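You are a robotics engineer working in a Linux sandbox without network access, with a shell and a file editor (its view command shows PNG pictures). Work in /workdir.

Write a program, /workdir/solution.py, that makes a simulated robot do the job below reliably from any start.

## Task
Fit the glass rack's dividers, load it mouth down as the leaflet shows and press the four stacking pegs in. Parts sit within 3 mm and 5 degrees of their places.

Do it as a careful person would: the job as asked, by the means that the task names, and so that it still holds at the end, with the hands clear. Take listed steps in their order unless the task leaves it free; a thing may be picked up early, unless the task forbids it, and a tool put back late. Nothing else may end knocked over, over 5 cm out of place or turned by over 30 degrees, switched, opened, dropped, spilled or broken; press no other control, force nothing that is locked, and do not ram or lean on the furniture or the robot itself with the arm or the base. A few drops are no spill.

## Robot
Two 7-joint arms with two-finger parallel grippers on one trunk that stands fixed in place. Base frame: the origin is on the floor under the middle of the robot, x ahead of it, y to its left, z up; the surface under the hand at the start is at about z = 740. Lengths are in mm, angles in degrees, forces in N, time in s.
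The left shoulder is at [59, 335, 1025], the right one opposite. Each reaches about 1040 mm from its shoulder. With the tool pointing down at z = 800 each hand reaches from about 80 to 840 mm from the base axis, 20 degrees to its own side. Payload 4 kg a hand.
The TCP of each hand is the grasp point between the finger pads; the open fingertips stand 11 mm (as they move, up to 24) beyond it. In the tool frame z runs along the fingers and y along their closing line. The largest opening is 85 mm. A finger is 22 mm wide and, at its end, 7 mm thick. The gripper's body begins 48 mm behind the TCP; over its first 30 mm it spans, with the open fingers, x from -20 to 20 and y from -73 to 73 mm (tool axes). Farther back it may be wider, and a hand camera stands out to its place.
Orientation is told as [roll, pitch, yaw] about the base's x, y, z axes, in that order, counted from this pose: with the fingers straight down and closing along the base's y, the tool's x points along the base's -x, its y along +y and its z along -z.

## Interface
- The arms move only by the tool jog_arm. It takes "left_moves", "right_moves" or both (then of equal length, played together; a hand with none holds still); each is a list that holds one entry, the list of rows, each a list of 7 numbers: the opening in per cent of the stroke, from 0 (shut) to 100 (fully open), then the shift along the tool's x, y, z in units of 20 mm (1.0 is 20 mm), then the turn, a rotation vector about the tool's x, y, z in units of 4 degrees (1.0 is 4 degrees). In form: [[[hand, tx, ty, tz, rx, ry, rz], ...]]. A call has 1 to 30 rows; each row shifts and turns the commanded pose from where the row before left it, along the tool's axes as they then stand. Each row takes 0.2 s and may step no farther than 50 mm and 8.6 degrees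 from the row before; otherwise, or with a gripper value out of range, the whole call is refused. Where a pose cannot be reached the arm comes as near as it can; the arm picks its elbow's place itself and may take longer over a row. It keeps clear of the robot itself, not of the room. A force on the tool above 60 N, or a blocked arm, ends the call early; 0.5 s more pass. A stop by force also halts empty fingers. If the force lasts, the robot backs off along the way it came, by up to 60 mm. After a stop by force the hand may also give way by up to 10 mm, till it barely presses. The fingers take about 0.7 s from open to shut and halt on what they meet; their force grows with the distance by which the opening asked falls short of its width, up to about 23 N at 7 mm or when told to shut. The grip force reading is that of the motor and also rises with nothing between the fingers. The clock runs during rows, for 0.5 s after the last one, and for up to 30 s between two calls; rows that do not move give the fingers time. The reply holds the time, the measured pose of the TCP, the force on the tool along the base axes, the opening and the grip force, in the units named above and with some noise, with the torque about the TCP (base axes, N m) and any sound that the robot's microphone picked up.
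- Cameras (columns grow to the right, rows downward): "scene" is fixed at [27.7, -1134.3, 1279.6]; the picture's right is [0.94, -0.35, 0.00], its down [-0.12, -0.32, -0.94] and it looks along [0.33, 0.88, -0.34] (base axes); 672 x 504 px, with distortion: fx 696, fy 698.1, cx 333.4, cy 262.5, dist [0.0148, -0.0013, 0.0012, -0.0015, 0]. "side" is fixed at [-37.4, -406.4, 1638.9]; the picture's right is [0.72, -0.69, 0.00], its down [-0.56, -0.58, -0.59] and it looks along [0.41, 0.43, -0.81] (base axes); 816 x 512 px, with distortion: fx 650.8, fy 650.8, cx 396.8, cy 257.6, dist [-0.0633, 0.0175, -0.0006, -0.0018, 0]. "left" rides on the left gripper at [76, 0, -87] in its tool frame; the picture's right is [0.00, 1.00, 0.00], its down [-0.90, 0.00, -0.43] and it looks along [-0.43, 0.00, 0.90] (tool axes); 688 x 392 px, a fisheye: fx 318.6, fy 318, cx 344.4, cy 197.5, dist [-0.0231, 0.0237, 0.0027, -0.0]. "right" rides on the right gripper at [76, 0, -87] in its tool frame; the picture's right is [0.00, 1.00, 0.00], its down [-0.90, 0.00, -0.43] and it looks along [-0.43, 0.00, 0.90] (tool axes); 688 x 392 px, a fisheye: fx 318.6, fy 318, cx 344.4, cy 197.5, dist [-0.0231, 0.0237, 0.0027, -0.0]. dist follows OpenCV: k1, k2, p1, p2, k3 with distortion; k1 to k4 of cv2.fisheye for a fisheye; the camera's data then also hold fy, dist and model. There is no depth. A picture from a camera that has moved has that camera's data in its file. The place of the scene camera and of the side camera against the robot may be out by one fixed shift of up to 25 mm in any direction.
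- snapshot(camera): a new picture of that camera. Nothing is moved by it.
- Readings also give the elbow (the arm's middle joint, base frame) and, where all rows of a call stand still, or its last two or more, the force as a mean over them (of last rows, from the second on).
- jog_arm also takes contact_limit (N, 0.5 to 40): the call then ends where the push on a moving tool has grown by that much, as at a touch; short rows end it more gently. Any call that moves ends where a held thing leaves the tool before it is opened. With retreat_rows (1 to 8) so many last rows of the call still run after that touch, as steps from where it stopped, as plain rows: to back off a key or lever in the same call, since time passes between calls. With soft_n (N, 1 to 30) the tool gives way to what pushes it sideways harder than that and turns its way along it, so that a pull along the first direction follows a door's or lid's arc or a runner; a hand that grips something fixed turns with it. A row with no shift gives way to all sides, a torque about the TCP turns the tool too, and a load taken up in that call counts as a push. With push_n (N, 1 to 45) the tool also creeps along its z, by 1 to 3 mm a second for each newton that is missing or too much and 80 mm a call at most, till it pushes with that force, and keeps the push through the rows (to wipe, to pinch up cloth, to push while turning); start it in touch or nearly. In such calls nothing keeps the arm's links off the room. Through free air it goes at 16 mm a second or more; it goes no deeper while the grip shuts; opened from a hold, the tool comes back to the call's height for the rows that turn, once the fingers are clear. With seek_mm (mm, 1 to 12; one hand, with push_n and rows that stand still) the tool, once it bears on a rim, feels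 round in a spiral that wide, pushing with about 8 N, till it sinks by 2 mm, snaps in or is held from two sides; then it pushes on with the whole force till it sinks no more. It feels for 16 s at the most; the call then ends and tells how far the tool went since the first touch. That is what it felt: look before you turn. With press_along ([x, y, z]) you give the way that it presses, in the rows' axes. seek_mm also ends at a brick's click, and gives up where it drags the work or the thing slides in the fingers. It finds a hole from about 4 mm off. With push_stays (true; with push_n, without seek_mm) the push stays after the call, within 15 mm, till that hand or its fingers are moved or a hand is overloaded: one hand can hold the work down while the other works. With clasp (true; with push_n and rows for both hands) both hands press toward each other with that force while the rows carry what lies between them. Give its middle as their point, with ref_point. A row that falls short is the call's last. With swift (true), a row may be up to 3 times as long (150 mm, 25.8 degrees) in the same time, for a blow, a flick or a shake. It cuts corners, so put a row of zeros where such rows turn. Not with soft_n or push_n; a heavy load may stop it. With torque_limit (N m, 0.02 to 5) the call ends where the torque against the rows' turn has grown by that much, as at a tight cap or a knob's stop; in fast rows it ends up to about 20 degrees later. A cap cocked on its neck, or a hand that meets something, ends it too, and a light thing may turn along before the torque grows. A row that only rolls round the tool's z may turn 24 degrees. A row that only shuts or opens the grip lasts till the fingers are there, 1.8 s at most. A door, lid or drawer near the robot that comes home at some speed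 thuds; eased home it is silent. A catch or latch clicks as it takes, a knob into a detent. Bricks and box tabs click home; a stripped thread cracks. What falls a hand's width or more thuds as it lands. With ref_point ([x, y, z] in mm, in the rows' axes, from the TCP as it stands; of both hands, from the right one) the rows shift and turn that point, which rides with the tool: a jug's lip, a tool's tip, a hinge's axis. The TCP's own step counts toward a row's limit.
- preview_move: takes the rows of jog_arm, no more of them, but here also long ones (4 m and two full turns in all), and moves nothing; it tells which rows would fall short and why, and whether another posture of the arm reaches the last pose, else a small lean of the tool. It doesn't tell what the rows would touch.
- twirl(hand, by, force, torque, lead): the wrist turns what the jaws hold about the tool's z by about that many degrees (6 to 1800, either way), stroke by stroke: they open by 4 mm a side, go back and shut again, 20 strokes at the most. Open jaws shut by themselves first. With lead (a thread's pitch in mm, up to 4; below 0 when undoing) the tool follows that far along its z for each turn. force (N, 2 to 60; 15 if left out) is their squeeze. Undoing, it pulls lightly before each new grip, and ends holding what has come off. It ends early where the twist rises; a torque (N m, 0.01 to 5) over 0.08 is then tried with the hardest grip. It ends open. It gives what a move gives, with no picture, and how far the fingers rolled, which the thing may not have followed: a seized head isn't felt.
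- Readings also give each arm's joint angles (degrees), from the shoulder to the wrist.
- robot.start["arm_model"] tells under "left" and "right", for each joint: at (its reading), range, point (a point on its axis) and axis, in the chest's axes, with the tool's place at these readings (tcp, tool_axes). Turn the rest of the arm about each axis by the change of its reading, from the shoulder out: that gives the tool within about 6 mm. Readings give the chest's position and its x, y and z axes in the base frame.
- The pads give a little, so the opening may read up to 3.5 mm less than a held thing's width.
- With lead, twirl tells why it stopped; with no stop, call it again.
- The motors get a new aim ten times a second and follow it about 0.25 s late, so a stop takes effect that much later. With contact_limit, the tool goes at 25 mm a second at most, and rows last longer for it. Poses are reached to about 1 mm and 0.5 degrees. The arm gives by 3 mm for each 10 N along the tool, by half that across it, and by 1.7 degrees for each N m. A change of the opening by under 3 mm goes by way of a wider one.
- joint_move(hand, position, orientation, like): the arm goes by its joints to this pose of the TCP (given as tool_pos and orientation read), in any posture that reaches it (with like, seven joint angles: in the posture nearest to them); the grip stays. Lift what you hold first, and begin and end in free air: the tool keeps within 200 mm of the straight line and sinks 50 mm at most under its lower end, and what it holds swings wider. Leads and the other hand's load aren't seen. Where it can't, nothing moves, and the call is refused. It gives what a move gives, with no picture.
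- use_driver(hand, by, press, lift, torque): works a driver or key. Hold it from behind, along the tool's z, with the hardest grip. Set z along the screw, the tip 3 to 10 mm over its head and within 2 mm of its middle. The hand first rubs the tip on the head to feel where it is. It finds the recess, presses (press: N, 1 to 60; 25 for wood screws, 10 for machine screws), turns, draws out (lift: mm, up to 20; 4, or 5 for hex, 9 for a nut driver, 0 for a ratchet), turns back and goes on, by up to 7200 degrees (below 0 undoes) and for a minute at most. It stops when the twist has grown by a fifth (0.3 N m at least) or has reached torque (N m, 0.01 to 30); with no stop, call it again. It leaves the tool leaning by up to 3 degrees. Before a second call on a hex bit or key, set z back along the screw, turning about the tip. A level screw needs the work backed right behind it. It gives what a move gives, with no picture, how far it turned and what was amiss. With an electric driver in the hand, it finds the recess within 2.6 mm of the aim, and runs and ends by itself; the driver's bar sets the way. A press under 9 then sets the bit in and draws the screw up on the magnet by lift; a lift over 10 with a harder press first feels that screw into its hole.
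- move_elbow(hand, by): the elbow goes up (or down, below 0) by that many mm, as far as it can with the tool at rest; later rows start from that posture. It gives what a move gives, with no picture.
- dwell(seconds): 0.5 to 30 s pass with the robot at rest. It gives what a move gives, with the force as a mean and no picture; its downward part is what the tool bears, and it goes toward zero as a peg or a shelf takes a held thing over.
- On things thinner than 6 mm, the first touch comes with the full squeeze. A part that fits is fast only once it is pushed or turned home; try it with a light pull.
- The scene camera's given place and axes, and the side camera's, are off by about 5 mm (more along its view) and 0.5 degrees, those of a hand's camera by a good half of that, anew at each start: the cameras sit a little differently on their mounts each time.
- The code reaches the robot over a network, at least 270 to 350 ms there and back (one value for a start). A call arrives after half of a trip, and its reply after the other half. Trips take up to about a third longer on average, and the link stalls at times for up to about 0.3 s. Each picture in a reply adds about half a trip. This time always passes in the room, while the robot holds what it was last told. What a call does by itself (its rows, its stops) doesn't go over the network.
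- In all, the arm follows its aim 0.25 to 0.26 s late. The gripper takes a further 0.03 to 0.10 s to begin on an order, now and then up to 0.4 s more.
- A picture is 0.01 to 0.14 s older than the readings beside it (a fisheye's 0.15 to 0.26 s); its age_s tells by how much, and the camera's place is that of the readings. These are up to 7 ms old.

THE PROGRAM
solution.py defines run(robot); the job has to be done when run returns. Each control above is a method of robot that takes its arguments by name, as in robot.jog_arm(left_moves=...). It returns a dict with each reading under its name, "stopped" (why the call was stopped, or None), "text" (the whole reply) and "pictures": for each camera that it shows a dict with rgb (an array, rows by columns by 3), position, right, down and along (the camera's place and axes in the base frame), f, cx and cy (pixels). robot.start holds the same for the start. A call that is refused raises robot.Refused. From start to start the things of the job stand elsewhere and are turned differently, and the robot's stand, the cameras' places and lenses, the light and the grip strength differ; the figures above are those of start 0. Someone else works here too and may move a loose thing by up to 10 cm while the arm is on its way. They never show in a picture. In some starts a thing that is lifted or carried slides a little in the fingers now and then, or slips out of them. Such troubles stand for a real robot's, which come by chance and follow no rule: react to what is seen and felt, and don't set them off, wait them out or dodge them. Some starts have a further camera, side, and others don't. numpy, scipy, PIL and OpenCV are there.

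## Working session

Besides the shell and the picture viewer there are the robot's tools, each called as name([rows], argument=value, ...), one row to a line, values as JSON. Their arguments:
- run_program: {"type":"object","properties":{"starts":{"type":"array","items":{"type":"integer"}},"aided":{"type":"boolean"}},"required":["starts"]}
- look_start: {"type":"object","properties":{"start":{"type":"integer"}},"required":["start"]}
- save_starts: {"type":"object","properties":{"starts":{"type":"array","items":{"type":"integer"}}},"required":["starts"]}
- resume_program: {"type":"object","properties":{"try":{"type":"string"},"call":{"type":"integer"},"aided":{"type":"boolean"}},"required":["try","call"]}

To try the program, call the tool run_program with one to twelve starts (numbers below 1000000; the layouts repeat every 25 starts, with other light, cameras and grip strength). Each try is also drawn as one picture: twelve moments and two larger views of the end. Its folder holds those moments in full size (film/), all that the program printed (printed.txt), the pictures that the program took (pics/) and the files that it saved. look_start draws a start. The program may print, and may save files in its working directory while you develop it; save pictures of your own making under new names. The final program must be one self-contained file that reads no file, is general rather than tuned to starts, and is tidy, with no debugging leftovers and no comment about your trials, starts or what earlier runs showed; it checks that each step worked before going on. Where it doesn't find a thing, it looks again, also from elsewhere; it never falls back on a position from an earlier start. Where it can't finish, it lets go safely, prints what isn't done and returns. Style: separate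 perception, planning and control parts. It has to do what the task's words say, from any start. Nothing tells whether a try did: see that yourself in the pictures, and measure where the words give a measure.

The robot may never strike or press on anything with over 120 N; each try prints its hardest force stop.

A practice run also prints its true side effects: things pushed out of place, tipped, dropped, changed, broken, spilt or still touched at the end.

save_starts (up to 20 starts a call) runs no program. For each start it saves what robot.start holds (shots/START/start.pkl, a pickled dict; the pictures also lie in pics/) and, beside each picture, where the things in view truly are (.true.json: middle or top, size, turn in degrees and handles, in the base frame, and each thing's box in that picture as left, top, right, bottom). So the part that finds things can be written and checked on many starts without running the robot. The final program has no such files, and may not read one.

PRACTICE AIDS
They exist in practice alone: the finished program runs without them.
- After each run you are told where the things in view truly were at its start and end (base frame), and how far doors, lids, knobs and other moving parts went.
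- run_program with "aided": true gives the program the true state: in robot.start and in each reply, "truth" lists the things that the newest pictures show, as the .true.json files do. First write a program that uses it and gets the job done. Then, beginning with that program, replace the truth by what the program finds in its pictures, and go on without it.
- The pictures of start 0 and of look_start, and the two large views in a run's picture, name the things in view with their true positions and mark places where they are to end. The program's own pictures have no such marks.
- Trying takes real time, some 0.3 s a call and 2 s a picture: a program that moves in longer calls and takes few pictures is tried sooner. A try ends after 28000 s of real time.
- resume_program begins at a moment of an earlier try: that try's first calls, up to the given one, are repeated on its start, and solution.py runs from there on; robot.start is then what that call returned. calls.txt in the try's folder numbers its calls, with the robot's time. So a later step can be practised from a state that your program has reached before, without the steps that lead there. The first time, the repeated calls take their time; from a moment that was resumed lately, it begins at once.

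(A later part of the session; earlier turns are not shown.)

```bash
cd /workdir; sed -n 1,330p src/70_job.py
```

```text
@dataclass
class Load:
    """A part in a hand, with its pose in the tool's frame. If that is awkward or in doubt, it is gripped anew."""
    arm: Arm
    kind: str
    in_hand: Pose
    awkward: bool
    doubts: int = 0

    @property
    def part(self):
        return Part(self.kind, self.arm.pose @ self.in_hand)

    @property
    def lost(self):
        return "left the tool" in self.arm.stopped or self.arm.opening < 0.5 * grip_width(self.kind, self.in_hand)

    def tool_for(self, pose):
        return pose @ self.in_hand.inverse()


class Job:
    """Takes the leaflet's steps one by one, checks each, and starts a step anew after a setback."""

    def __init__(self, robot):
        self.robot = robot
        readings = dict(robot.start)
        left, right = (Arm(robot, side, readings) for side in SIDES)
        left.other, right.other = right, left
        self.arms = {"left": left, "right": right}
        self.scene = Scene()
        self.planner = Planner(self.scene, robot.start)
        self.load = None
        self.last_seen = None
        self.dropped = False

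    # ---- Moving about

    @property
    def hands(self):
        return {side: arm.pose for side, arm in self.arms.items()}

    def carries(self, arm):
        return bool(self.load) and self.load.arm is arm

    def check_hold(self):
        load = self.load
        if load and load.lost:
            self.load, self.last_seen, self.dropped = None, load.part, True
            raise Setback(f"the {NAMES[load.kind]} slipped out of the fingers")

    def go(self, arm, *waypoints, step=40.0):
        arrived = arm.move(*waypoints, step=step)
        self.check_hold()
        if not arrived:
            raise Setback(f"the {arm.side} hand did not get where it was sent")

    def way(self, arm, goal):
        load = Part(self.load.kind, self.load.in_hand).surface() if self.carries(arm) else None
        others = arm.other.block() + ([self.load.part] if self.carries(arm.other) else [])
        return self.planner.route(arm.side, arm.aim, goal, max(arm.opening, arm.asked), load, others)

    def reach(self, arm, *goals):
        """Goes over the things on the table to the first of the goals that has a free way; tells whether one had."""
        for goal in goals:
            way = self.way(arm, goal)
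            if way and arm.can_pass(way):
                self.go(arm, *way, step=28.0 if self.carries(arm) else 45.0)
                return True
        return False

    def travel(self, arm, *goals):
        """Like reach; if need be, by way of the parking spot and with the other hand out of the way."""
        if self.reach(arm, *goals):
            return
        self.park(arm, untwist=True)
        if self.reach(arm, *goals):
            return
        if not self.carries(arm.other):
            self.park(arm.other)
        if not self.reach(arm, *goals):
            raise Setback(f"there is no free way for the {arm.side} hand")

    def park(self, arm, untwist=False):
        """Takes a hand high up to its own side, and sets its arm's posture right there if it needs that."""
        y = SIDES[arm.side] * 450 + (self.scene.rack.p[1] / 3 if self.scene.rack else 0)
        spot = Pose(np.array([445.0, y, TABLE + 290]), tool_axes(0))
        there = np.linalg.norm(arm.pose.p - spot.p) < 20 or self.reach(arm, spot)
        if not there:
            inward = np.array([min(arm.pose.p[0], 480), *arm.pose.p[1:]])
            self.reach(arm, *(Pose(np.array([x, y, z]), arm.pose.R) for z in (spot.p[2], spot.p[2] - 50)
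                              for x, y, _ in (spot.p, (spot.p + inward) / 2, inward)))
        if (untwist or arm.twisted or not there) and arm.pose.p[2] > TABLE + 225:
            arm.untwist(spot.p)
            self.check_hold()

    def look_at(self, point, distance, arm=None, earlier=()):
        """A picture from over a point, by the hand on that side."""
        arm = arm or self.arms["left" if point[1] > self.scene.rack.p[1] - 40 else "right"]
        if np.linalg.norm((arm.other.pose.p - point)[:2]) < 330:
            self.park(arm.other)
        arm.asked = STROKE
        self.travel(arm, *self.planner.viewpoints(arm.side, point, arm.pose, distance, earlier))
        return arm.look()

    # ---- Getting to know the scene

    def find_rack(self):
        left, right = self.arms.values()
        left.asked = right.asked = STROKE
        self.park(right)
        if left.twisted:
            self.park(left)
        views = [right.look()]
        for x, y, lean in ((420, 60, 0), (440, 0, 20), (400, -80, 0), (440, -100, 25), (470, 200, 0), (440, 150, 25)):
            self.go(left, Pose(np.array([x, y, TABLE + 300.0]), tool_axes(0, lean)))
            views.append(left.look())
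            rack = face_tag(views, search_rack(views))
            self.scene.leaflet = find_leaflet(views)
            if rack and self.scene.leaflet:
                self.scene.rack = rack
                return
        raise Setback("the rack and the leaflet were not both seen")

    def calibrate(self, arm, anchor):
        """Fits a camera's mount from views all round the rack. The anchor's arm gives the frame for both."""
        scene, sign, views = self.scene, SIDES[arm.side], []
        self.park(arm.other)
        arm.asked = STROKE
        for yaw, lean, x, y, distance in ((0, 0, 0, 120, 260), (0, 0, 0, 0, 230), (0, 22, -30, 0, 240),
                                          (90, -22, 0, 0, 240), (180, -22, 0, 0, 240), (180, -10, -20, 130, 260)):
            R = tool_axes(sign * yaw, lean)
            aimed = scene.rack.p + [x, sign * y, RACK_WALL]
            tool = Pose(aimed - distance * R @ turn(EY, -17) @ EZ - R @ CAMERA_ON_TOOL, R)
            if self.reach(arm, tool):
                views.append(arm.look())
        mount, rack, share = fit_mount(views, search_known_rack(views, scene.rack))
        if len(views) < 4 or share < 0.6:
            raise Setback("the rack did not keep its place in the pictures")
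        shift = (scene.rack.p - rack.p) * [1, 1, 0]
        shift = (0 if anchor or np.linalg.norm(shift) > 2 else shift) + (TABLE - rack.p[2]) * EZ
        arm.set_mount(np.append(mount, shift))
        scene.rack = rack.shifted(shift)
        for view in views:
            view.set_mount(arm.mount)
        return views

    def survey(self):
        scene = self.scene
        self.find_rack()
        views = {}
        for arm in self.arms.values():
            views[arm.side] = self.calibrate(arm, anchor=arm.side == "left")
            beside = scene.rack.p[1] + SIDES[arm.side] * 300
            for x in (660, 380):
                views[arm.side].append(self.look_at(np.array([x, beside, TABLE]), 350.0, arm))
        scene.leaflet = find_leaflet(views["left"][:4] + views["right"][:4]) or scene.leaflet
        plan = read_plan(views["left"] + views["right"], scene.leaflet)
        if not plan:
            view = self.look_at(scene.leaflet.page.apply([*PAGE_PLAN, 0]) - 60 * EX, 260.0)
            plan = read_plan([view], find_leaflet([view]) or scene.leaflet)
        if not plan:
            raise Setback("the leaflet's plan could not be read")
        scene.places = rack_places(plan)
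        for kinds in (("green", "brass", "blue", "yellow"), SEARCH_ORDER):
            scene.find_trays([view for side in SIDES for view in views[side][:1] + views[side][-3:]])
            scene.loose = []
            for kind, side in itertools.product(kinds, SIDES):
                centre = (560, scene.rack.p[1] + SIDES[side] * 290)
                scene.discover(views[side][:1] + views[side][-3:], kind, centre, (360, 330))
        for kind in COUNT:
            self.search(kind, COUNT[kind], 4)
        return True

    def search(self, kind, wanted, most=99):
        """Looks from more places until as many loose parts of a kind are known as are wanted."""
        scene = self.scene
        y = scene.rack.p[1]
        spots = [np.array([x, y + aside, TABLE]) for aside in (0, 280, -280, 480, -480) for x in (340, 560, 780)
                 if abs(aside) > PAGE_HALF or x < scene.leaflet.pose.p[0]]
        if self.last_seen:
            here = np.array([*self.last_seen.middle[:2], TABLE])
            spots = [here] + sorted(spots, key=lambda spot: np.linalg.norm(spot - here))
        for spot in spots[:most]:
            if sum(part.kind == kind for part in scene.loose) >= wanted:
                break
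            with suppress(Setback):
                views = [self.look_at(spot, 320.0)]
                if scene.over_rack(spot, margin=120):
                    scene.follow_rack(views)
                stray = stray_spot(views[0], kind, spot, scene.obstacles())
                if stray is not None:
                    views = self.look_round(stray, views)
                    scene.examine(views, kind, stray)
                scene.recheck(views, spot, 200.0)

    def look_round(self, point, views):
        """Adds closer pictures of a point from other sides."""
        for _ in range(3):
            with suppress(Setback):
                views = views + [self.look_at(point, 250.0, earlier=views[1:])]
        return views

    # ---- Picking up

    def post_lookout(self, arm, part, busy):
        """Puts the idle hand where its camera sees the part arrive, clear of the poses in which the other is busy."""
        avoid = [block for tool in busy for block in arm.other.block(tool)]
        arm.asked = STROKE
        spots = self.planner.lookouts(arm.side, part, arm.pose, avoid)
        if any(spot.near(arm.pose, 45, 15) for spot in spots) and self.planner.room([arm.pose], STROKE, avoid) > 3:
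            return
        if not self.load and spots and not self.way(arm, spots[0]):
            self.park(arm.other)
        if not self.reach(arm, *spots):
            self.park(arm, untwist=True)
            self.reach(arm, *spots)

    def can_follow(self, plan):
        """Posts the other hand for a plan and tells whether the arm can then go all its way."""
        arm, kind, hover = self.arms[plan.side], plan.part.kind, backed(plan.tool, HIGH_HOVER)
        leaving = hover if is_tipped(plan.part, plan.skew) else plan.tool
        if plan.end is None:
            self.park(arm.other)
            onward = [raised(leaving, HIGH_HOVER)]
        else:
            arrival = raised(plan.end, entry_height(kind))
            self.post_lookout(arm.other, Part(kind, arrival @ plan.grip.inverse()), [hover, plan.tool, arrival])
            load = Part(kind, plan.grip.inverse()).surface()
            onward = self.planner.route(arm.side, leaving, arrival, plan.opening, load, arm.other.block(), plan.part)
            onward = onward and [*onward, plan.end]
        there = onward and self.way(arm, hover)
        return bool(there) and arm.can_pass([*there, plan.tool, *onward])

    def shove(self, part):
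        """Pushes a fallen part into the open with the shut fingertips."""
        for side, start, end in self.planner.shoves(part):
            arm = self.arms[side]
            self.park(arm.other)
            arm.asked = 0
            if arm.can_pass([raised(start, HIGH_HOVER), start, end]) and self.reach(arm, raised(start, HIGH_HOVER)):
                self.go(arm, raised(start, LOW_HOVER), step=20.0)
                arm.settle(raised(start, LOW_HOVER), within=1.0)
                if arm.feel_to(start, 4.0, 4.0) < 4:
                    arm.feel_to(end, 5.0, 30.0)
                arm.move(raised(arm.pose, HIGH_HOVER), step=15.0)
                return

    def choose_fetch(self, kind, targets):
        """The best plan that the arm can follow, and whether the part has to be gripped anew after it."""
        scene = self.scene
        if self.dropped:
            self.dropped = False
            self.search(kind, sum(part.kind == kind for part in scene.loose) + 1, 4)
        self.search(kind, 1)
        parts = sorted((part for part in scene.loose if part.kind == kind), key=lambda part: (
            part.tilt < 5, not scene.over_rack(part.middle), np.linalg.norm(part.middle - scene.rack.p)))
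        for part in parts:
            for goals in self.planner.destinations(part, targets, self.hands):
                for plan in self.planner.fetches(part, goals, self.hands)[:10]:
                    if self.can_follow(plan):
                        return plan, goals is not targets
        self.last_seen = parts[0] if parts else None
        if parts and parts[0].tilt > 20:
            self.shove(parts[0])
        scene.loose = [part for part in scene.loose if part not in parts]
        raise Setback(f"no {NAMES[kind]} was found where a hand can take it")

    def close_on(self, arm, kind, tool, grip):
        """Goes the last of the way to a part and shuts the fingers; tells whether they hold it as was planned.

        Across a fallen divider they shut right on the floor; if it rears up between them, it is left standing.
        """
        arm.settle(backed(tool, LOW_HOVER), within=0.8)
        if arm.feel_to(tool, 4.0, 2.5) > 4.0:
            raise Setback(f"the fingers met something on their way to the {NAMES[kind]}")
        width = grip_width(kind, grip.inverse())
        arm.settle(tool, within=0.8, tries=1)
        if kind in DIVIDERS and width > 30:
            arm.feel_to(raised(tool, -4), 3.0, 9.0)
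        arm.grip(0)
        return -5 < arm.opening - width < 7 if width > 30 else -2.4 < arm.opening - width < 1.3

    def take_up(self, arm, kind, pose, awkward):
        in_hand = arm.pose.inverse() @ pose
        self.load = Load(arm, kind, in_hand.shifted(-Part(kind, in_hand).middle[1] * EY), awkward)

    def fetch(self, kind, targets):
        """Picks up a part of this kind, looking twice on the way down whether it is still there."""
        scene = self.scene
        for arm in self.arms.values():
            if arm.twisted:
                self.park(arm)
        plan, awkward = self.choose_fetch(kind, targets)
        arm, part = self.arms[plan.side], plan.part
        arm.asked = plan.opening
        self.travel(arm, backed(plan.tool, HIGH_HOVER))
        self.last_seen, planned = part, plan.tool
        views = [arm.look()]
        scene.recheck(views, part.middle, 110.0)
        if (part not in scene.loose or np.linalg.norm(plan.tool.p - planned.p) > 12
                or self.planner.pick_room(part, plan.tool, plan.opening) < 0.3):
            raise Setback(f"the {NAMES[kind]} or its neighbours are not where they were")
        self.go(arm, backed(plan.tool, LOW_HOVER), step=25.0)
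        views.append(arm.look())
        if scene.refit(views[1:], part).fit < FAINT_FIT:
            self.go(arm, backed(plan.tool, HIGH_HOVER))
            scene.recheck([arm.look()], part.middle, 110.0)
            raise Setback(f"the {NAMES[kind]} is no longer under the hand")
        part.pose = scene.refit(views, part).pose
        held = self.close_on(arm, kind, plan.tool, plan.grip)
        if held or arm.opening < 0.3 * grip_width(kind, plan.grip.inverse()):
            scene.loose.remove(part)
            scene.mirages += [] if held or part.fit > SURE_FIT else [(kind, part.middle)]
        if not held:
            raise Setback(f"the fingers did not close on the {NAMES[kind]}")
        self.take_up(arm, kind, skewed(part, plan.skew), awkward)
        if is_tipped(part, plan.skew):
            self.go(arm, backed(plan.tool, HIGH_HOVER), step=20.0)

    # ---- Gripping anew

    def hand_over(self):
        """Passes the load to the other hand, which takes it by its upper end."""
        load, giver, taker = self.load, self.load.arm, self.load.arm.other
        self.park(taker, untwist=True)
        for pose, grip in self.planner.handovers(giver.side, load.kind, load.in_hand, self.hands):
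            taker.asked = grip_width(load.kind, grip.inverse()) + FINGER_PLAY
```

```bash
cd /workdir; sed -n 330,640p src/70_job.py
```

```text
            taker.asked = grip_width(load.kind, grip.inverse()) + FINGER_PLAY
            if self.reach(giver, load.tool_for(pose)) and self.reach(taker, backed(pose @ grip, HANDOVER_GAP)):
                break
        else:
            raise Setback(f"the {NAMES[load.kind]} cannot be passed to the other hand")
        try:
            for gap in (HIGH_HOVER, LOW_HOVER):
                self.sight(rack_too=False)
                self.go(taker, backed(load.part.pose @ grip, gap), step=20.0)
            self.sight(rack_too=False)
            if not self.close_on(taker, load.kind, load.part.pose @ grip, grip):
                raise Setback(f"the fingers did not close on the {NAMES[load.kind]}")
        except Setback:
            taker.draw_back(HANDOVER_GAP)
            raise
        self.take_up(taker, load.kind, load.part.pose, False)
        giver.draw_back(HANDOVER_GAP)
        self.park(giver)

    def put_down(self, targets):
        """Sets the load on a free spot, from which it can be picked up in a better way."""
        load, arm = self.load, self.load.arm
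        self.park(arm.other)
        poses = (pose for poses in self.planner.stopovers(load.part, targets, self.hands)
                 for _, _, pose in self.planner.seats(arm.side, load.kind, load.in_hand, poses, arm.pose))
        for pose in poses:
            above = raised(load.tool_for(pose), 40)
            if arm.can_pass([*(self.way(arm, above) or [above]), load.tool_for(pose)]) and self.reach(arm, above):
                break
        else:
            load.doubts = 0
            self.park(arm, untwist=True)
            raise Setback(f"there is no spot to put the {NAMES[load.kind]} down on")
        self.sight(rack_too=False)
        tool = load.tool_for(pose)
        self.go(arm, raised(tool, 40 if load.doubts else 15), step=10.0)
        left = arm.feel_to(raised(tool, -5), 2.5, 9.0)
        self.check_hold()
        if left > 12 and not load.doubts:
            self.go(arm, raised(tool, 40))
            raise Setback(f"the {NAMES[load.kind]} met something on its way down")
        self.scene.loose.append(Part(load.kind, pose, 1.0))
        self.let_go()

    # ---- Putting in

    def sight(self, rack_too=True):
        """Measures the rack and the held part with both cameras; gives how well the part's outline fits."""
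        load, scene = self.load, self.scene
        views = [load.arm.look(), load.arm.other.look()]
        if rack_too and not scene.follow_rack(views, [load.part]):
            self.park(load.arm)
            scene.follow_rack([self.look_at(scene.rack.p, 380.0, load.arm.other), load.arm.look()], [load.part])
            raise Setback("the rack is not to be seen where it was")
        held = fit_held(views, load.kind, load.arm.pose, load.in_hand, scene.obstacles())
        if held.fit > FAINT_FIT:
            load.in_hand = held.pose
        return held.fit

    def bring(self, places):
        """Carries the load over one of the places; gives that place and the part's seat in the rack's frame."""
        load, scene, arm = self.load, self.scene, self.load.arm
        rise, parked = entry_height(load.kind), False
        for _ in range(5):
            targets = [scene.rack @ place.pose for place in places]
            for _, index, seat in self.planner.seats(arm.side, load.kind, load.in_hand, targets, arm.pose):
                arrival = raised(load.tool_for(seat), rise)
                if arm.can_pass([*(self.way(arm, arrival) or [arrival]), load.tool_for(seat)]):
                    break
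            else:
                if not parked:
                    parked = True
                    self.park(arm, untwist=True)
                    self.park(arm.other)
                    continue
                load.awkward = True
                raise Setback(f"the {NAMES[load.kind]} cannot be put in as it is held")
            self.post_lookout(arm.other, Part(load.kind, raised(seat, rise)), [arm.pose, arrival])
            if not self.reach(arm, arrival):
                self.travel(arm, arrival)
                self.post_lookout(arm.other, load.part, [arrival])
            seat = scene.rack.inverse() @ seat
            if self.sight() < STRAY_FIT and load.kind not in DIVIDERS:
                load.doubts += 1
                raise Setback(f"the {NAMES[load.kind]} does not sit in the fingers as it should")
            if np.linalg.norm(raised(load.tool_for(scene.rack @ seat), rise).p - arrival.p) < 6:
                return places[index], seat
        raise Setback(f"the {NAMES[load.kind]} keeps shifting")

    def lower_divider(self, seat):
        """Lowers a divider into its guides; tells whether it went so deep that it can be let go.

        It enters one end first and that end is set against the wall, which leaves all the play to the other.
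        """
        load, arm = self.load, self.load.arm
        first = -1 if seat.R[0, 0] > 0 else 1
        steps = [Pose(np.array([first * shift, 0, DIVIDER_HEIGHT - depth]), turn(EY, first * tilt))
                 for depth, shift, tilt in ((-12, -3, 3.5), (0, -3, 3.5), (0, 3, 3.5), (10, 3, 1.5), (18, 0, 0))]
        above, *entering = (load.tool_for(seat @ step) for step in steps)
        self.go(arm, above)
        arm.settle(above, within=0.7, tries=2)
        arm.move(*entering, step=4.0, contact_limit=10.0)
        self.check_hold()
        for height, slack in ((9, 3.0), (-4, 6.5)):
            proud = height + arm.feel_to(raised(load.tool_for(seat), height), 10.0, slack)
            self.check_hold()
            if proud > 20:
                return False
        return True

    def lower_glass(self, seat):
        """Lowers a glass until it stands in the middle of its cell; tells whether it got to the floor."""
        load, arm = self.load, self.load.arm
        tool = load.tool_for(seat)
        self.go(arm, raised(tool, DIVIDER_HEIGHT + 7))
        arm.settle(raised(tool, DIVIDER_HEIGHT + 7), within=1.0)
        self.check_hold()
        left = arm.feel_to(raised(tool, 9), 4.0, 3.0)
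        self.check_hold()
        if left > 3:
            return False
        for _ in range(5):
            arm.settle(raised(tool, 6), within=0.7)
            left = arm.feel_to(raised(tool, -4), 3.0, 6.5)
            self.check_hold()
            if left > 9 or np.linalg.norm((load.part.pose.p - seat.p)[:2]) < 1.3:
                break
        return left < 9

    def press_in(self, place, seat):
        """Presses a peg home, feeling round for the hole if it meets the rim; tells whether it went in."""
        arm, tool = self.load.arm, self.load.tool_for(seat)

        def proud():
            self.check_hold()
            return arm.pose.p[2] - tool.p[2]

        self.go(arm, raised(tool, PIN + 4))
        arm.settle(raised(tool, PIN + 4))
        arm.feel_to(raised(tool, PIN - 6), 4.0, 8.0)
        sounds = arm.press(PEG_PUSH, proud() + 4)
        if "snap" not in sounds and proud() > 7:
            sounds += arm.seek(12.0, 4.0)
            sounds += arm.press(PEG_PUSH, proud() + 4)
        place.pressed = "snap" in sounds
        if place.pressed or proud() > 7 or self.sight(rack_too=False) < FAINT_FIT:
            return place.pressed
        aside, up, turned = place.error(Part("peg", self.scene.rack.inverse() @ self.load.part.pose))
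        return aside < 3 and up < 7 and turned < 8

    def let_go(self):
        load, self.load = self.load, None
        load.arm.ease()
        load.arm.grip(load.arm.opening + release_gap(load.kind))
        self.last_seen = load.part
        self.go(load.arm, raised(load.arm.aim, 30), raised(load.arm.aim, HIGH_HOVER), step=20.0)

    def put_in(self, places):
        scene, arm, kind = self.scene, self.load.arm, self.load.kind
        place, seat = self.bring(places)
        seat = scene.rack @ seat
        if kind == "peg":
            entered = self.press_in(place, seat)
        else:
            entered = self.lower_divider(seat) if kind in DIVIDERS else self.lower_glass(seat)
        if not entered:
            self.go(arm, raised(self.load.tool_for(seat), entry_height(kind) + 25), step=10.0)
            self.load.doubts += 1
            self.sight()
            raise Setback(f"the {NAMES[kind]} met something on its way in")
        place.filled = place.pose
        self.let_go()
        self.inspect([arm.look(), arm.other.look()], [place])
        return bool(place.filled)

    # ---- Checking

    def closer_look(self, place):
        """Measures the part at a place from two more sides."""
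        scene = self.scene
        part, views = Part(place.kind, scene.rack @ place.pose), []
        for arm in self.arms.values():
            self.post_lookout(arm, part, [])
            views.append(arm.look())
        with suppress(Setback):
            views.append(self.look_at(part.middle, 220.0))
        scene.follow_rack(views)
        return scene.measure(views, place)

    def push_home(self, part):
        """Presses on a peg or on a divider's higher half with the shut fingertips; tells whether it could."""
        tops = part.pose.apply([[x, 0, part.height] for x in ((-60, 60) if part.kind in DIVIDERS else (0,))])
        for side, tool in self.planner.pushes(part, tops[tops[:, 2].argmax()]):
            arm = self.arms[side]
            self.park(arm.other)
            if arm.can_pass([raised(tool, 40), tool]):
                arm.asked = 0
                self.travel(arm, raised(tool, 40))
                self.go(arm, raised(tool, 6), step=15.0)
                arm.settle(raised(tool, 6), within=1.0)
                arm.feel_to(raised(tool, -8), 3.0, 14.0)
                arm.press(PEG_PUSH + 8, PIN)
                self.go(arm, raised(tool, HIGH_HOVER), step=20.0)
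                return True
        return False

    def inspect(self, views, places):
        """Measures the parts at these places and pushes home what stands proud. What sits amiss counts as loose."""
        scene = self.scene
        scene.follow_rack(views)
        for place, part in [(place, scene.measure(views, place)) for place in places]:
            if not place.holds(part):
                part = self.closer_look(place)
            for _ in range(2):
                if not place.holds(part) and place.stands_proud(part):
                    place.pressed |= self.push_home(Part(part.kind, scene.rack @ part.pose))
                    part = self.closer_look(place)
            stuck = place.kind == "peg" and place.stands_proud(part)
            place.filled = part.pose if place.holds(part) or stuck else None
            if not place.filled and part.fit > FAINT_FIT:
                scene.loose.append(Part(part.kind, scene.rack @ part.pose, part.fit))

    # ---- The whole job

    def recover(self):
        """Lifts the empty hands clear after a setback, opening fingers that are shut or wedged on something."""
        for arm in self.arms.values():
            if not self.carries(arm) and arm.pose.p[2] < TABLE + 130:
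                if arm.asked == 0 or arm.opening > arm.asked + 1.5:
                    arm.grip(arm.opening + 10)
                arm.move(raised(arm.pose, min(HIGH_HOVER, TABLE + 160 - arm.pose.p[2])), step=20.0)

    def attempt(self, step, tries):
        """Repeats a step until it tells that it has worked; after more than one setback the arms start afresh."""
        reasons = []
        for _ in range(tries):
            self.planner.daring = 8.0 * len(reasons)
            try:
                if len(reasons) > 1:
                    for arm in self.arms.values():
                        self.park(arm, untwist=not self.carries(arm))
                if step():
                    return
            except Setback as setback:
                reasons.append(str(setback))
                self.recover()
        raise Setback(reasons[-1] if reasons else "a part does not stay in its place")

    def fill_next(self):
        """Works on the first place that is still empty; tells whether one more is filled."""
        empty = [place for place in self.scene.places if not place.filled]
        if not empty:
            return True
        kind = self.load.kind if self.load else empty[0].kind
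        places = [place for place in empty if place.kind == kind]
        targets = [self.scene.rack @ place.pose for place in places]
        if not self.load:
            self.fetch(kind, targets)
        load = self.load
        if kind not in DIVIDERS and (load.doubts > 1 or (load.awkward and not any(taking_grips(kind, load.in_hand)))):
            self.put_down(targets)
            return False
        if load.awkward:
            self.hand_over()
        return self.put_in(places)

    def final_check(self):
        middle = self.scene.rack.p + RACK_WALL * EZ
        views = [self.look_at(middle + 60 * SIDES[arm.side] * EY, 280.0, arm) for arm in self.arms.values()]
        self.inspect(views, self.scene.places)
        return True

    def do(self):
        self.attempt(self.survey, 4)
        places = self.scene.places
        for _ in range(4):
            while not all(place.filled for place in places):
                self.attempt(self.fill_next, 12)
            self.attempt(self.final_check, 3)
            if all(place.filled for place in places):
                break

    def stand_clear(self):
        """Puts down what is still held and takes both hands away."""
        if self.load and self.load.kind not in DIVIDERS:
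            with suppress(Setback):
                self.put_down([])
        if self.load:
            with suppress(Setback):
                height = self.load.part.surface()[:, 2].min() - TABLE
                self.load.arm.feel_to(raised(self.load.arm.pose, -height), 2.5, np.inf)
                self.let_go()
        with suppress(Setback):
            self.recover()
        for arm in self.arms.values():
            with suppress(Setback):
                self.park(arm)


def run(robot):
    job = Job(robot)
    try:
        job.do()
    except Setback as setback:
        print(f"Stopped: {setback}.")
    job.stand_clear()
    for kind, count in COUNT.items():
        missing = count - sum(place.kind == kind and place.done for place in job.scene.places)
        if missing:
            print(f"Not done: {missing} of {count} of the kind '{NAMES[kind]}' not seen in place.")
```

```bash
cd /workdir; cat src/00_head.py; cat src/40_scene.py
```

```text
"""Fit a glass rack's dividers, load its glasses mouth down and press its stacking pegs in.

Lengths are in mm and angles in degrees, in the robot's base frame unless a name says otherwise.
The file has four parts: what is known of the parts and the hand, perception, planning, control.
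"""
import itertools
from contextlib import suppress
from dataclasses import dataclass
from functools import cached_property, lru_cache

import cv2
import numpy as np
from scipy.optimize import least_squares
from scipy.spatial.distance import cdist
from scipy.spatial.transform import Rotation

# ======================================================================================
# The parts, the hand and small geometric helpers
# ======================================================================================

TABLE = 740.0
TRAY = 4.0
TRAY_RIM = 13.0
TRAY_HALF = (165.0, 135.0)
TRAY_SLOTS = (-40.0, 15.0, 70.0, 125.0)
CLIP_TOP = 25.0

# The rack's own frame: the origin is under its middle, x points away from the red tag, z up.
RACK_INNER = 97.7
RACK_OUTER = 104.2
RACK_FLOOR = 6.0
RACK_WALL = 60.1
RACK_TOP = 60.3
RACK_HALF = 118.2
POST = 108.0
POST_HOLE = 5.1
GUIDE = 33.0
CELL = 66.0
TAG_HALF = 40.0

DIVIDER_HALF = 96.5
DIVIDER_THICK = 3.2
DIVIDER_HEIGHT = 54.0
DIVIDER_CHAMFER = 2.8
DIVIDER_HOLES = np.arange(-4, 5) * 21.3
DIVIDER_HOLE_ROW = {"blue": 15.5, "yellow": 38.5}

# Outlines of the round parts as (height over the lower end, radius); glasses stand mouth down.
OUTLINE = {
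    "clear": ((0.0, 26.1), (84.0, 21.0), (88.0, 19.0)),
    "green": ((0.0, 26.6), (78.2, 20.5), (82.3, 18.7)),
    "brass": ((0.0, 24.0), (72.5, 21.8), (76.0, 20.6)),
    "peg": ((0.0, 3.6), (1.5, 4.8), (14.0, 4.8), (14.0, 9.5), (50.5, 9.5), (55.0, 6.3)),
}
PIN = 14.0

# The leaflet's page: x to the reader's right from its middle, y up its slope from the table.
PAGE_HALF = 210.0
PAGE_FOOT, PAGE_TOP = 8.0, 307.0
PAGE_SLOPE = 60.0
PAGE_PLAN = (100.2, 51.0)
PAGE_CELL = 19.3

GLASSES = ("clear", "green", "brass")
DIVIDERS = ("blue", "yellow")
COUNT = {"blue": 2, "yellow": 2, "clear": 3, "green": 3, "brass": 3, "peg": 4}
NAMES = {"blue": "blue divider", "yellow": "yellow divider", "clear": "tasting glass",
         "green": "green beaker", "brass": "brass measure", "peg": "stacking peg"}
HUES = {"peg": (10, 28), "brass": (36, 60), "yellow": (36, 60), "green": (125, 155), "blue": (210, 232), "clear": None}

EX, EY, EZ = np.eye(3)
TOOL_DOWN = np.diag([-1.0, 1.0, -1.0])
CAMERA_ON_TOOL = np.array([76.0, 0.0, -87.0])
STROKE = 85.0


def unit(v):
    v = np.asarray(v, float)
    return v / np.maximum(np.linalg.norm(v, axis=-1, keepdims=True), 1e-12)


def turn(axis, degrees):
    return Rotation.from_rotvec(unit(axis) * degrees, degrees=True).as_matrix()


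def from_rotvec(degrees):
    return Rotation.from_rotvec(degrees, degrees=True).as_matrix()


def to_rotvec(matrix):
    return Rotation.from_matrix(matrix).as_rotvec(degrees=True)


def wrap(degrees, period=360.0):
    return (degrees + period / 2) % period - period / 2


def heading(v):
    return float(np.degrees(np.arctan2(v[1], v[0])))


def angle_between(a, b):
    return float(np.degrees(np.arccos(np.clip(unit(a) @ unit(b), -1, 1))))


def tool_axes(yaw, lean=0.0):
    """The tool pointing down, turned by yaw; with lean its fingers tip away from its camera."""
    return turn(EZ, yaw) @ turn(EY, -lean) @ TOOL_DOWN


def axes_around(z):
    """Right-handed axes whose third one is z; where z leans, the second one is level."""
    z = unit(z)
    y = unit(np.cross(z, EZ if abs(z[2]) < 0.99 else EX))
    return np.column_stack([np.cross(y, z), y, z])


@dataclass
class Pose:
    p: np.ndarray
    R: np.ndarray

    def __matmul__(self, other):
        return Pose(self.p + self.R @ other.p, self.R @ other.R)

    def inverse(self):
        return Pose(-self.R.T @ self.p, self.R.T)

    def apply(self, points):
        return np.asarray(points, float) @ self.R.T + self.p

    def local(self, points):
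        return (np.asarray(points, float) - self.p) @ self.R

    def shifted(self, by):
        return Pose(self.p + np.asarray(by, float), self.R)

    def near(self, other, mm, degrees):
        return np.linalg.norm(self.p - other.p) <= mm and np.linalg.norm(to_rotvec(self.R.T @ other.R)) <= degrees

    @property
    def yaw(self):
        return heading(self.R[:, 0])


def level_pose(x, y, z, yaw):
    return Pose(np.array([x, y, z], float), turn(EZ, yaw))


@dataclass(eq=False)
class Part:
    """A divider, glass or peg. Its frame: the origin at its lower end, z up as it is to sit, x along a divider."""
    kind: str
    pose: Pose
    fit: float = 0.0

    @property
    def axis(self):
        return self.pose.R[:, 2]

    @property
    def lengthwise(self):
        return self.pose.R[:, 0] if self.kind in DIVIDERS else self.axis

    @property
    def height(self):
        return height_of(self.kind)

    @property
    def middle(self):
        return self.pose.apply([0, 0, self.height / 2])

    @property
    def tilt(self):
        return angle_between(self.axis, EZ)

    @property
    def block(self):
        return Block.spanning(self.pose, (-DIVIDER_HALF, DIVIDER_HALF), (-DIVIDER_THICK / 2, DIVIDER_THICK / 2),
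                              (0, DIVIDER_HEIGHT))

    def upended(self):
        return Part(self.kind, self.pose @ Pose(self.height * EZ, turn(EX, 180)), self.fit)

    def surface(self):
        """Points spread over its skin."""
        if self.kind in DIVIDERS:
            return self.pose.apply(box_corners(np.linspace(-DIVIDER_HALF, DIVIDER_HALF, 25), (0,),
                                               np.linspace(0, DIVIDER_HEIGHT, 4)))
        heights = np.linspace(0, self.height, 7)
        return self.pose.apply(np.vstack([circle(12) * radius_of(self.kind, h) + h * EZ for h in heights]))

    def distance(self, points):
        if self.kind in DIVIDERS:
            return self.block.distance(points)
        q = self.pose.local(points)
        beside = np.hypot(q[..., 0], q[..., 1]) - radius_of(self.kind, q[..., 2])
        beyond = np.abs(q[..., 2] - self.height / 2) - self.height / 2
        return np.hypot(np.maximum(beside, 0), np.maximum(beyond, 0)) + np.minimum(np.maximum(beside, beyond), 0)


@dataclass(eq=False)
class Block:
    pose: Pose
    half: np.ndarray

    @staticmethod
    def spanning(frame, *spans):
        return Block(Pose(frame.apply(np.mean(spans, axis=1)), frame.R), np.ptp(spans, axis=1) / 2)

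    def distance(self, points):
        q = np.abs(self.pose.local(points)) - self.half
        return np.linalg.norm(np.maximum(q, 0), axis=-1) + np.minimum(q.max(axis=-1), 0)


@dataclass(eq=False)
class Leaflet:
    """The leaflet on its stand. Its frame: the origin under the middle of its foot, x away from the reader."""
    pose: Pose

    @property
    def page(self):
        slope = turn(EY, -PAGE_SLOPE) @ EX
        return self.pose @ Pose(np.zeros(3), np.column_stack([-EY, slope, np.cross(-EY, slope)]))

    def distance(self, points):
        q, top = self.pose.local(points), PAGE_TOP * turn(EY, -PAGE_SLOPE) @ EX
        return np.maximum.reduce([self.page.local(points)[..., 2], np.abs(q[..., 1]) - PAGE_HALF, -q[..., 0],
                                  q[..., 0] - top[0] - 10, q[..., 2] - top[2]]) - 3


def rack_blocks(rack):
    post = (2 * POST - RACK_HALF, RACK_HALF)
    blocks = [Block.spanning(rack, (-RACK_INNER, RACK_INNER), (-RACK_INNER, RACK_INNER), (0, RACK_FLOOR))]
    for quarter in range(4):
        frame = rack @ level_pose(0, 0, 0, 90 * quarter)
        blocks += [Block.spanning(frame, (RACK_INNER, RACK_OUTER), (-POST, POST), (0, RACK_WALL)),
                   Block.spanning(frame, post, post, (0, RACK_TOP))]
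    return blocks


def tray_blocks(tray, fitted):
    """A tray's rim; the dividers' tray is also fitted with clips for them and a row of sockets."""
    x, y = TRAY_HALF
    spans = [((side * x - 2 - 2 * side, side * x + 2 - 2 * side), (-y, y), (0, TRAY_RIM)) for side in (1, -1)]
    spans += [((-x, x), (side * y - 2 - 2 * side, side * y + 2 - 2 * side), (0, TRAY_RIM)) for side in (1, -1)]
    if fitted:
        spans += [((x - 4.5, x + 4.5), (y - 7, y + 7), (0, CLIP_TOP - 1)) for x in TRAY_SLOTS for y in (-70, 70)]
        spans += [((-117.5, -102.5), (y - 7.5, y + 7.5), (0, 19)) for y in (-90, -30, 30, 90)]
    return [Block.spanning(tray, *span) for span in spans]


def clearance(obstacles, points, radii=0.0, enough=30.0):
    """The least gap between balls at these points and the obstacles, as far as it is under enough."""
    middle = (points.min(axis=0) + points.max(axis=0)) / 2
    extent = np.max(np.linalg.norm(points - middle, axis=1) + radii)
    for obstacle in obstacles:
        if obstacle.distance(middle) - extent < enough:
            enough = min(enough, float(np.min(obstacle.distance(points) - radii)))
    return enough


def height_of(kind):
    return DIVIDER_HEIGHT if kind in DIVIDERS else OUTLINE[kind][-1][0]


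def radius_of(kind, height):
    return np.interp(height, *zip(*OUTLINE[kind]))


def grip_width(kind, in_hand):
    """How wide a part is between the fingers that hold it in this way."""
    if abs(in_hand.R[1, 2]) > 0.7:
        return height_of(kind) * abs(in_hand.R[1, 2])
    if kind in GLASSES:
        return max(45.0, 2 * radius_of(kind, in_hand.local(8 * EZ)[2] - 11))
    return DIVIDER_THICK if kind in DIVIDERS else 19.0


def laid_down(kind, spot, yaw):
    """A round part that lies level with its middle over a spot of the floor."""
    axis, half = turn(EZ, yaw) @ EX, height_of(kind) / 2
    return Part(kind, Pose(spot + radius_of(kind, half) * EZ - half * axis, axes_around(axis)))


def circle(count):
    angles = np.arange(count) * 2 * np.pi / count
    return np.column_stack([np.cos(angles), np.sin(angles), 0 * angles])


def box_corners(xs, ys, zs):
    return np.array(list(itertools.product(xs, ys, zs)), float)


def finger_joint(opening):
    """Where a finger's inner joint stands in the tool's y and z at this opening."""
    y = opening / 2 + 7.5
    return y, -77.5 + np.sqrt(57.5 ** 2 - (y - 13.2) ** 2)


def fingertip(opening):
    """How far the fingertips stand beyond the TCP at this opening."""
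    return finger_joint(opening)[1] + 44.5


def finger_parts(opening):
    """The corners of the convex pieces of both fingers and the palm, in the tool's frame."""
    y, z = finger_joint(opening)
    gap = opening / 2
    swing = np.radians(38.4 - 45.8 * opening / STROKE)
    crank = 30.6 + 31.8 * np.cos(swing), -83.5 + 31.8 * np.sin(swing)

    def link(half, a, b, radius=6.0):
        return np.vstack([box_corners((-half, half), (c[0] - radius, c[0] + radius),
                                      (c[1] - radius, c[1] + radius)) for c in (a, b)])

    finger = [box_corners((-11, 11), (gap, gap + 7), (z + 7, z + 44.5)),
              np.vstack([box_corners((-8, 8), (gap + 7, gap + 13), (z + 37,)),
                         box_corners((-8, 8), (gap + 7, gap + 17), (z + 5,))]),
              link(13.5, (y, z), (y + 18, z - 6.5)),
              link(19.5, (13.2, -77.5), (y, z)),
              link(8.0, crank, (y + 18, z - 6.5))]
    palm = box_corners((-20, 20), (-42, 42), (-95, -68))
    return finger + [part * [1, -1, 1] for part in finger] + [palm]


def body_balls():
    """The hand behind its fingers, with its camera and wrist, as balls (x, y, z, radius) in the tool's frame."""
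    wrist = [(0, 0, z, 46) for z in np.arange(-125.0, -340, -25)]
    camera = [(x, y, -102, 21) for x in (45, 66, 86) for y in (-10, 10)]
    housing = [(45, y, -195, 32) for y in (-25, 0, 25)]
    return np.array(wrist + camera + housing, float)


@lru_cache(maxsize=None)
def hand_balls(opening):
    """The whole hand at this opening, as balls (x, y, z, radius) in the tool's frame."""
    shares = np.linspace(0, 1, 7)[:, None]
    points = np.vstack([a + shares * (b - a) for part in finger_parts(opening)
                        for a, b in itertools.combinations(part, 2)])
    points = points[np.argsort(-np.abs(points) @ (1, 1, 0), kind="stable")]
    cell = np.where(points[:, 2:] > -20, 3.0, 9.0)
    points = points[np.unique(np.hstack([np.floor(points / cell), cell]), axis=0, return_index=True)[1]]
    return np.vstack([np.column_stack([points, np.zeros(len(points))]), body_balls()])


# ---- What is known of the scene

SEARCH_ORDER = ("green", "brass", "blue", "yellow", "peg", "clear")


@dataclass(eq=False)
class Place:
    """Where a part belongs and, once it is there, how it truly sits; both in the rack's frame."""
    kind: str
    pose: Pose
    filled: Pose = None
    pressed: bool = False

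    def error(self, part):
        """How far a part is off the place: sideways and upward in mm, and its turn in degrees."""
        shift = part.middle - Part(self.kind, self.pose).middle
        twist = wrap(part.pose.yaw - self.pose.yaw, 180) if self.kind in DIVIDERS else 0.0
        return np.hypot(*shift[:2]), shift[2], np.hypot(part.tilt, twist)

    def holds(self, part):
        aside, up, turned = self.error(part)
        if self.kind == "peg":
            return self.pressed and part.fit > FAINT_FIT and aside < 3 and up < 4.5 and turned < 6
        return part.fit > FAINT_FIT and aside < 2.4 and up < 2.6 and turned < 3.5

    def stands_proud(self, part):
        aside, up, turned = self.error(part)
        entered = part.fit > FAINT_FIT and aside < 4 and turned < 12
        return entered and (self.kind == "peg" or (self.kind in DIVIDERS and up > 1))

    @property
    def done(self):
        return bool(self.filled) and self.holds(Part(self.kind, self.filled, 1.0))


def rack_places(plan):
    """All places in the order of the leaflet's steps."""
    places = [Place("blue", level_pose(x, 0, RACK_FLOOR, 90)) for x in (GUIDE, -GUIDE)]
    places += [Place("yellow", level_pose(0, y, RACK_FLOOR, 0)) for y in (GUIDE, -GUIDE)]
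    places += [Place(kind, level_pose(*cell, RACK_FLOOR, 0)) for kind in GLASSES for cell in plan if plan[cell] == kind]
    return places + [Place("peg", level_pose(x, y, RACK_TOP - PIN, 0)) for x in (POST, -POST) for y in (POST, -POST)]


class Scene:
    """The rack, the leaflet and the parts, kept up to date from the pictures."""

    def __init__(self):
        self.rack = None
        self.leaflet = None
        self.trays = []
        self.fittings = []
        self.places = []
        self.loose = []
        self.mirages = []

    def seated(self, but=None):
        return [Part(place.kind, self.rack @ place.filled)
                for place in self.places if place.filled and place is not but]

    def things(self, but=None):
        return [part for part in self.loose if part is not but] + self.seated(but)

    def obstacles(self, but=None):
        return (self.things(but) + (rack_blocks(self.rack) if self.rack else [])
                + ([self.leaflet] if self.leaflet else []))

    def missing(self, kind):
        return COUNT[kind] - sum(part.kind == kind for part in self.things())

    def floor(self, points):
        """The height of the table, or of the tray or the rack's floor on it, under these points."""
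        height = np.full(np.shape(points)[:-1], TABLE)
        floors = [(tray, TRAY_HALF, TRAY) for tray in self.trays] + [(self.rack, RACK_INNER, RACK_FLOOR)]
        for pose, half, thickness in floors:
            height = np.where(np.all(np.abs(pose.local(points)[..., :2]) < half, axis=-1), TABLE + thickness, height)
        return height

    def find_trays(self, views):
        """Finds the trays round the dividers and the glasses that are known; the blue dividers tell the way round."""
        feet = {kind: [part.pose.p for part in self.loose if part.kind == kind] for kind in COUNT}
        self.trays, self.fittings = [], []
        if feet["blue"] and feet["yellow"]:
            blue, yellow = (np.mean(feet[kind], axis=0) for kind in DIVIDERS)
            row = level_pose(*(blue + yellow)[:2] / 2, TABLE, heading(blue - yellow))
            self.trays.append(find_tray(views, [row @ level_pose(-np.mean(TRAY_SLOTS), 0, 0, 0)]))
            self.fittings += tray_blocks(self.trays[-1], fitted=True)
        if feet["green"] and feet["brass"]:
            x, y, _ = np.median(feet["green"] + feet["brass"], axis=0)
            yaw = self.trays[0].yaw if self.trays else 0
            self.trays.append(find_tray(views, [level_pose(x, y, TABLE, yaw + more) for more in (0, 90)]))
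            self.fittings += tray_blocks(self.trays[-1], fitted=False)

    def over_rack(self, point, margin=0.0):
        return np.abs(self.rack.local(point)[:2]).max() < RACK_OUTER + margin

    def follow_rack(self, views, hiding=()):
        """Finds the rack where it was, or else wherever it has been moved to; tells whether it did."""
        def fitted(rack, reaches):
            carried = [Part(place.kind, rack @ place.filled) for place in self.places if place.filled]
            return fit_rack(views, rack, self.loose + carried + list(hiding), reaches)

        rack, share = fitted(self.rack, (3, 2, 2))
        if share < SURE_RACK_FIT:
            moved = [fitted(guess, (9, 6, 4, 2.5, 2)) for guess in (self.rack, search_known_rack(views, self.rack))]
            rack, share = max([(rack, share + 0.03), *moved], key=lambda fit: fit[1])
        if share > RACK_FIT:
            self.rack = rack
        return share > RACK_FIT

    def refit(self, views, part):
        return refit(views, part, self.floor, self.obstacles(but=part))

    def has_room(self, part):
        inner = part.middle + 0.6 * (part.surface() - part.middle)
        if part.kind in GLASSES and part.tilt < 10:
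            inner = inner[inner[:, 2] > part.middle[2] - 1]
        spots = [(thing.kind, thing.middle) for thing in self.things()] + self.mirages
        return (clearance(self.obstacles(), inner) > -1.0
                and all(kind != part.kind or np.linalg.norm(spot - part.middle) > 10 for kind, spot in spots))

    def admit(self, views, found):
        """Takes up the found parts that fit well; one too many of a kind has to fit clearly better than another."""
        seen = self.loose + found
        self.loose = [part for part in self.loose if not is_phantom(part, seen)]
        for part in sorted((part for part in found if not is_phantom(part, seen)), key=lambda p: -p.fit):
            known = [each for each in self.loose if each.kind == part.kind]
            rival = min(known, key=lambda p: p.fit) if known and self.missing(part.kind) <= 0 else None
            if (rival or self.missing(part.kind) > 0) and self.has_room(part):
                part = self.refit(views, part)
                if part.fit > max(GOOD_FIT, rival.fit + 0.1 if rival else 0):
                    self.loose = [each for each in self.loose if each is not rival] + [part]

    def discover(self, views, kind, centre, reach):
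        """Looks near the centre for parts of a kind that stand or lie, unless all of them are surely known."""
        least = SURE_PEG_FIT if kind == "peg" else DOUBTFUL_FIT
        doubtful = [part for part in self.loose if part.kind == kind and part.fit < least]
        if self.missing(kind) <= 0 and not doubtful:
            return
        taken = [obstacle for obstacle in self.obstacles() if kind != "peg" or obstacle not in doubtful]
        found = find_standing(views, kind, centre, reach, self.floor, taken)
        if kind == "peg" or (kind in GLASSES and np.max(reach) < 260
                             and sum(p.fit > SURE_FIT and self.has_room(p) for p in found) < self.missing(kind)):
            found += find_lying(views, kind, centre, reach, self.floor, taken)
        self.admit(views, found)

    def examine(self, views, kind, centre):
        """Looks for a part at the centre that may have come to rest in any pose."""
        taken = self.obstacles()
        tumbled = find_tumbled(views, kind, centre, taken)
        tumbled.fit -= 0.08
        level = find_standing(views, kind, centre, 50.0, self.floor, taken)
        self.admit(views, [self.refit(views, part) for part in level] + [tumbled])

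    def recheck(self, views, centre, reach):
        """Looks whether the loose parts near the centre are still there, and where those that aren't have gone."""
        for part in list(self.loose):
            if part.distance(centre) > reach or not in_sight(views, part, self.obstacles(but=part)):
                continue
            seen = self.refit(views, part)
            if seen.fit > GOOD_FIT:
                part.pose, part.fit = seen.pose, seen.fit
            else:
                self.loose.remove(part)
        for kind in SEARCH_ORDER:
            self.discover(views, kind, centre, reach + 20)

    def measure(self, views, place):
        """The part that sits at a place as the views show it, in the rack's frame."""
        guess = Part(place.kind, self.rack @ (place.filled or place.pose))
        spread = (1, 1, 1.5, 0.3, 0.7, 0.7) if place.kind in DIVIDERS else (4, 4, 1, 0.7, 0.7, 0)
        if place.kind == "peg":
            spread = (0.7, 0.7, 4, 1.5, 1.5, 0)
        others = self.obstacles(but=place)
        part = max((fit_part(views, guess, spread, Pose(guess.middle, guess.pose.R), others, reaches, loose=False)
                    for reaches in ((3, 2.5, 2), (10, 6, 4, 2.5, 2))), key=lambda p: p.fit)
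        return Part(part.kind, self.rack.inverse() @ part.pose, part.fit)
```

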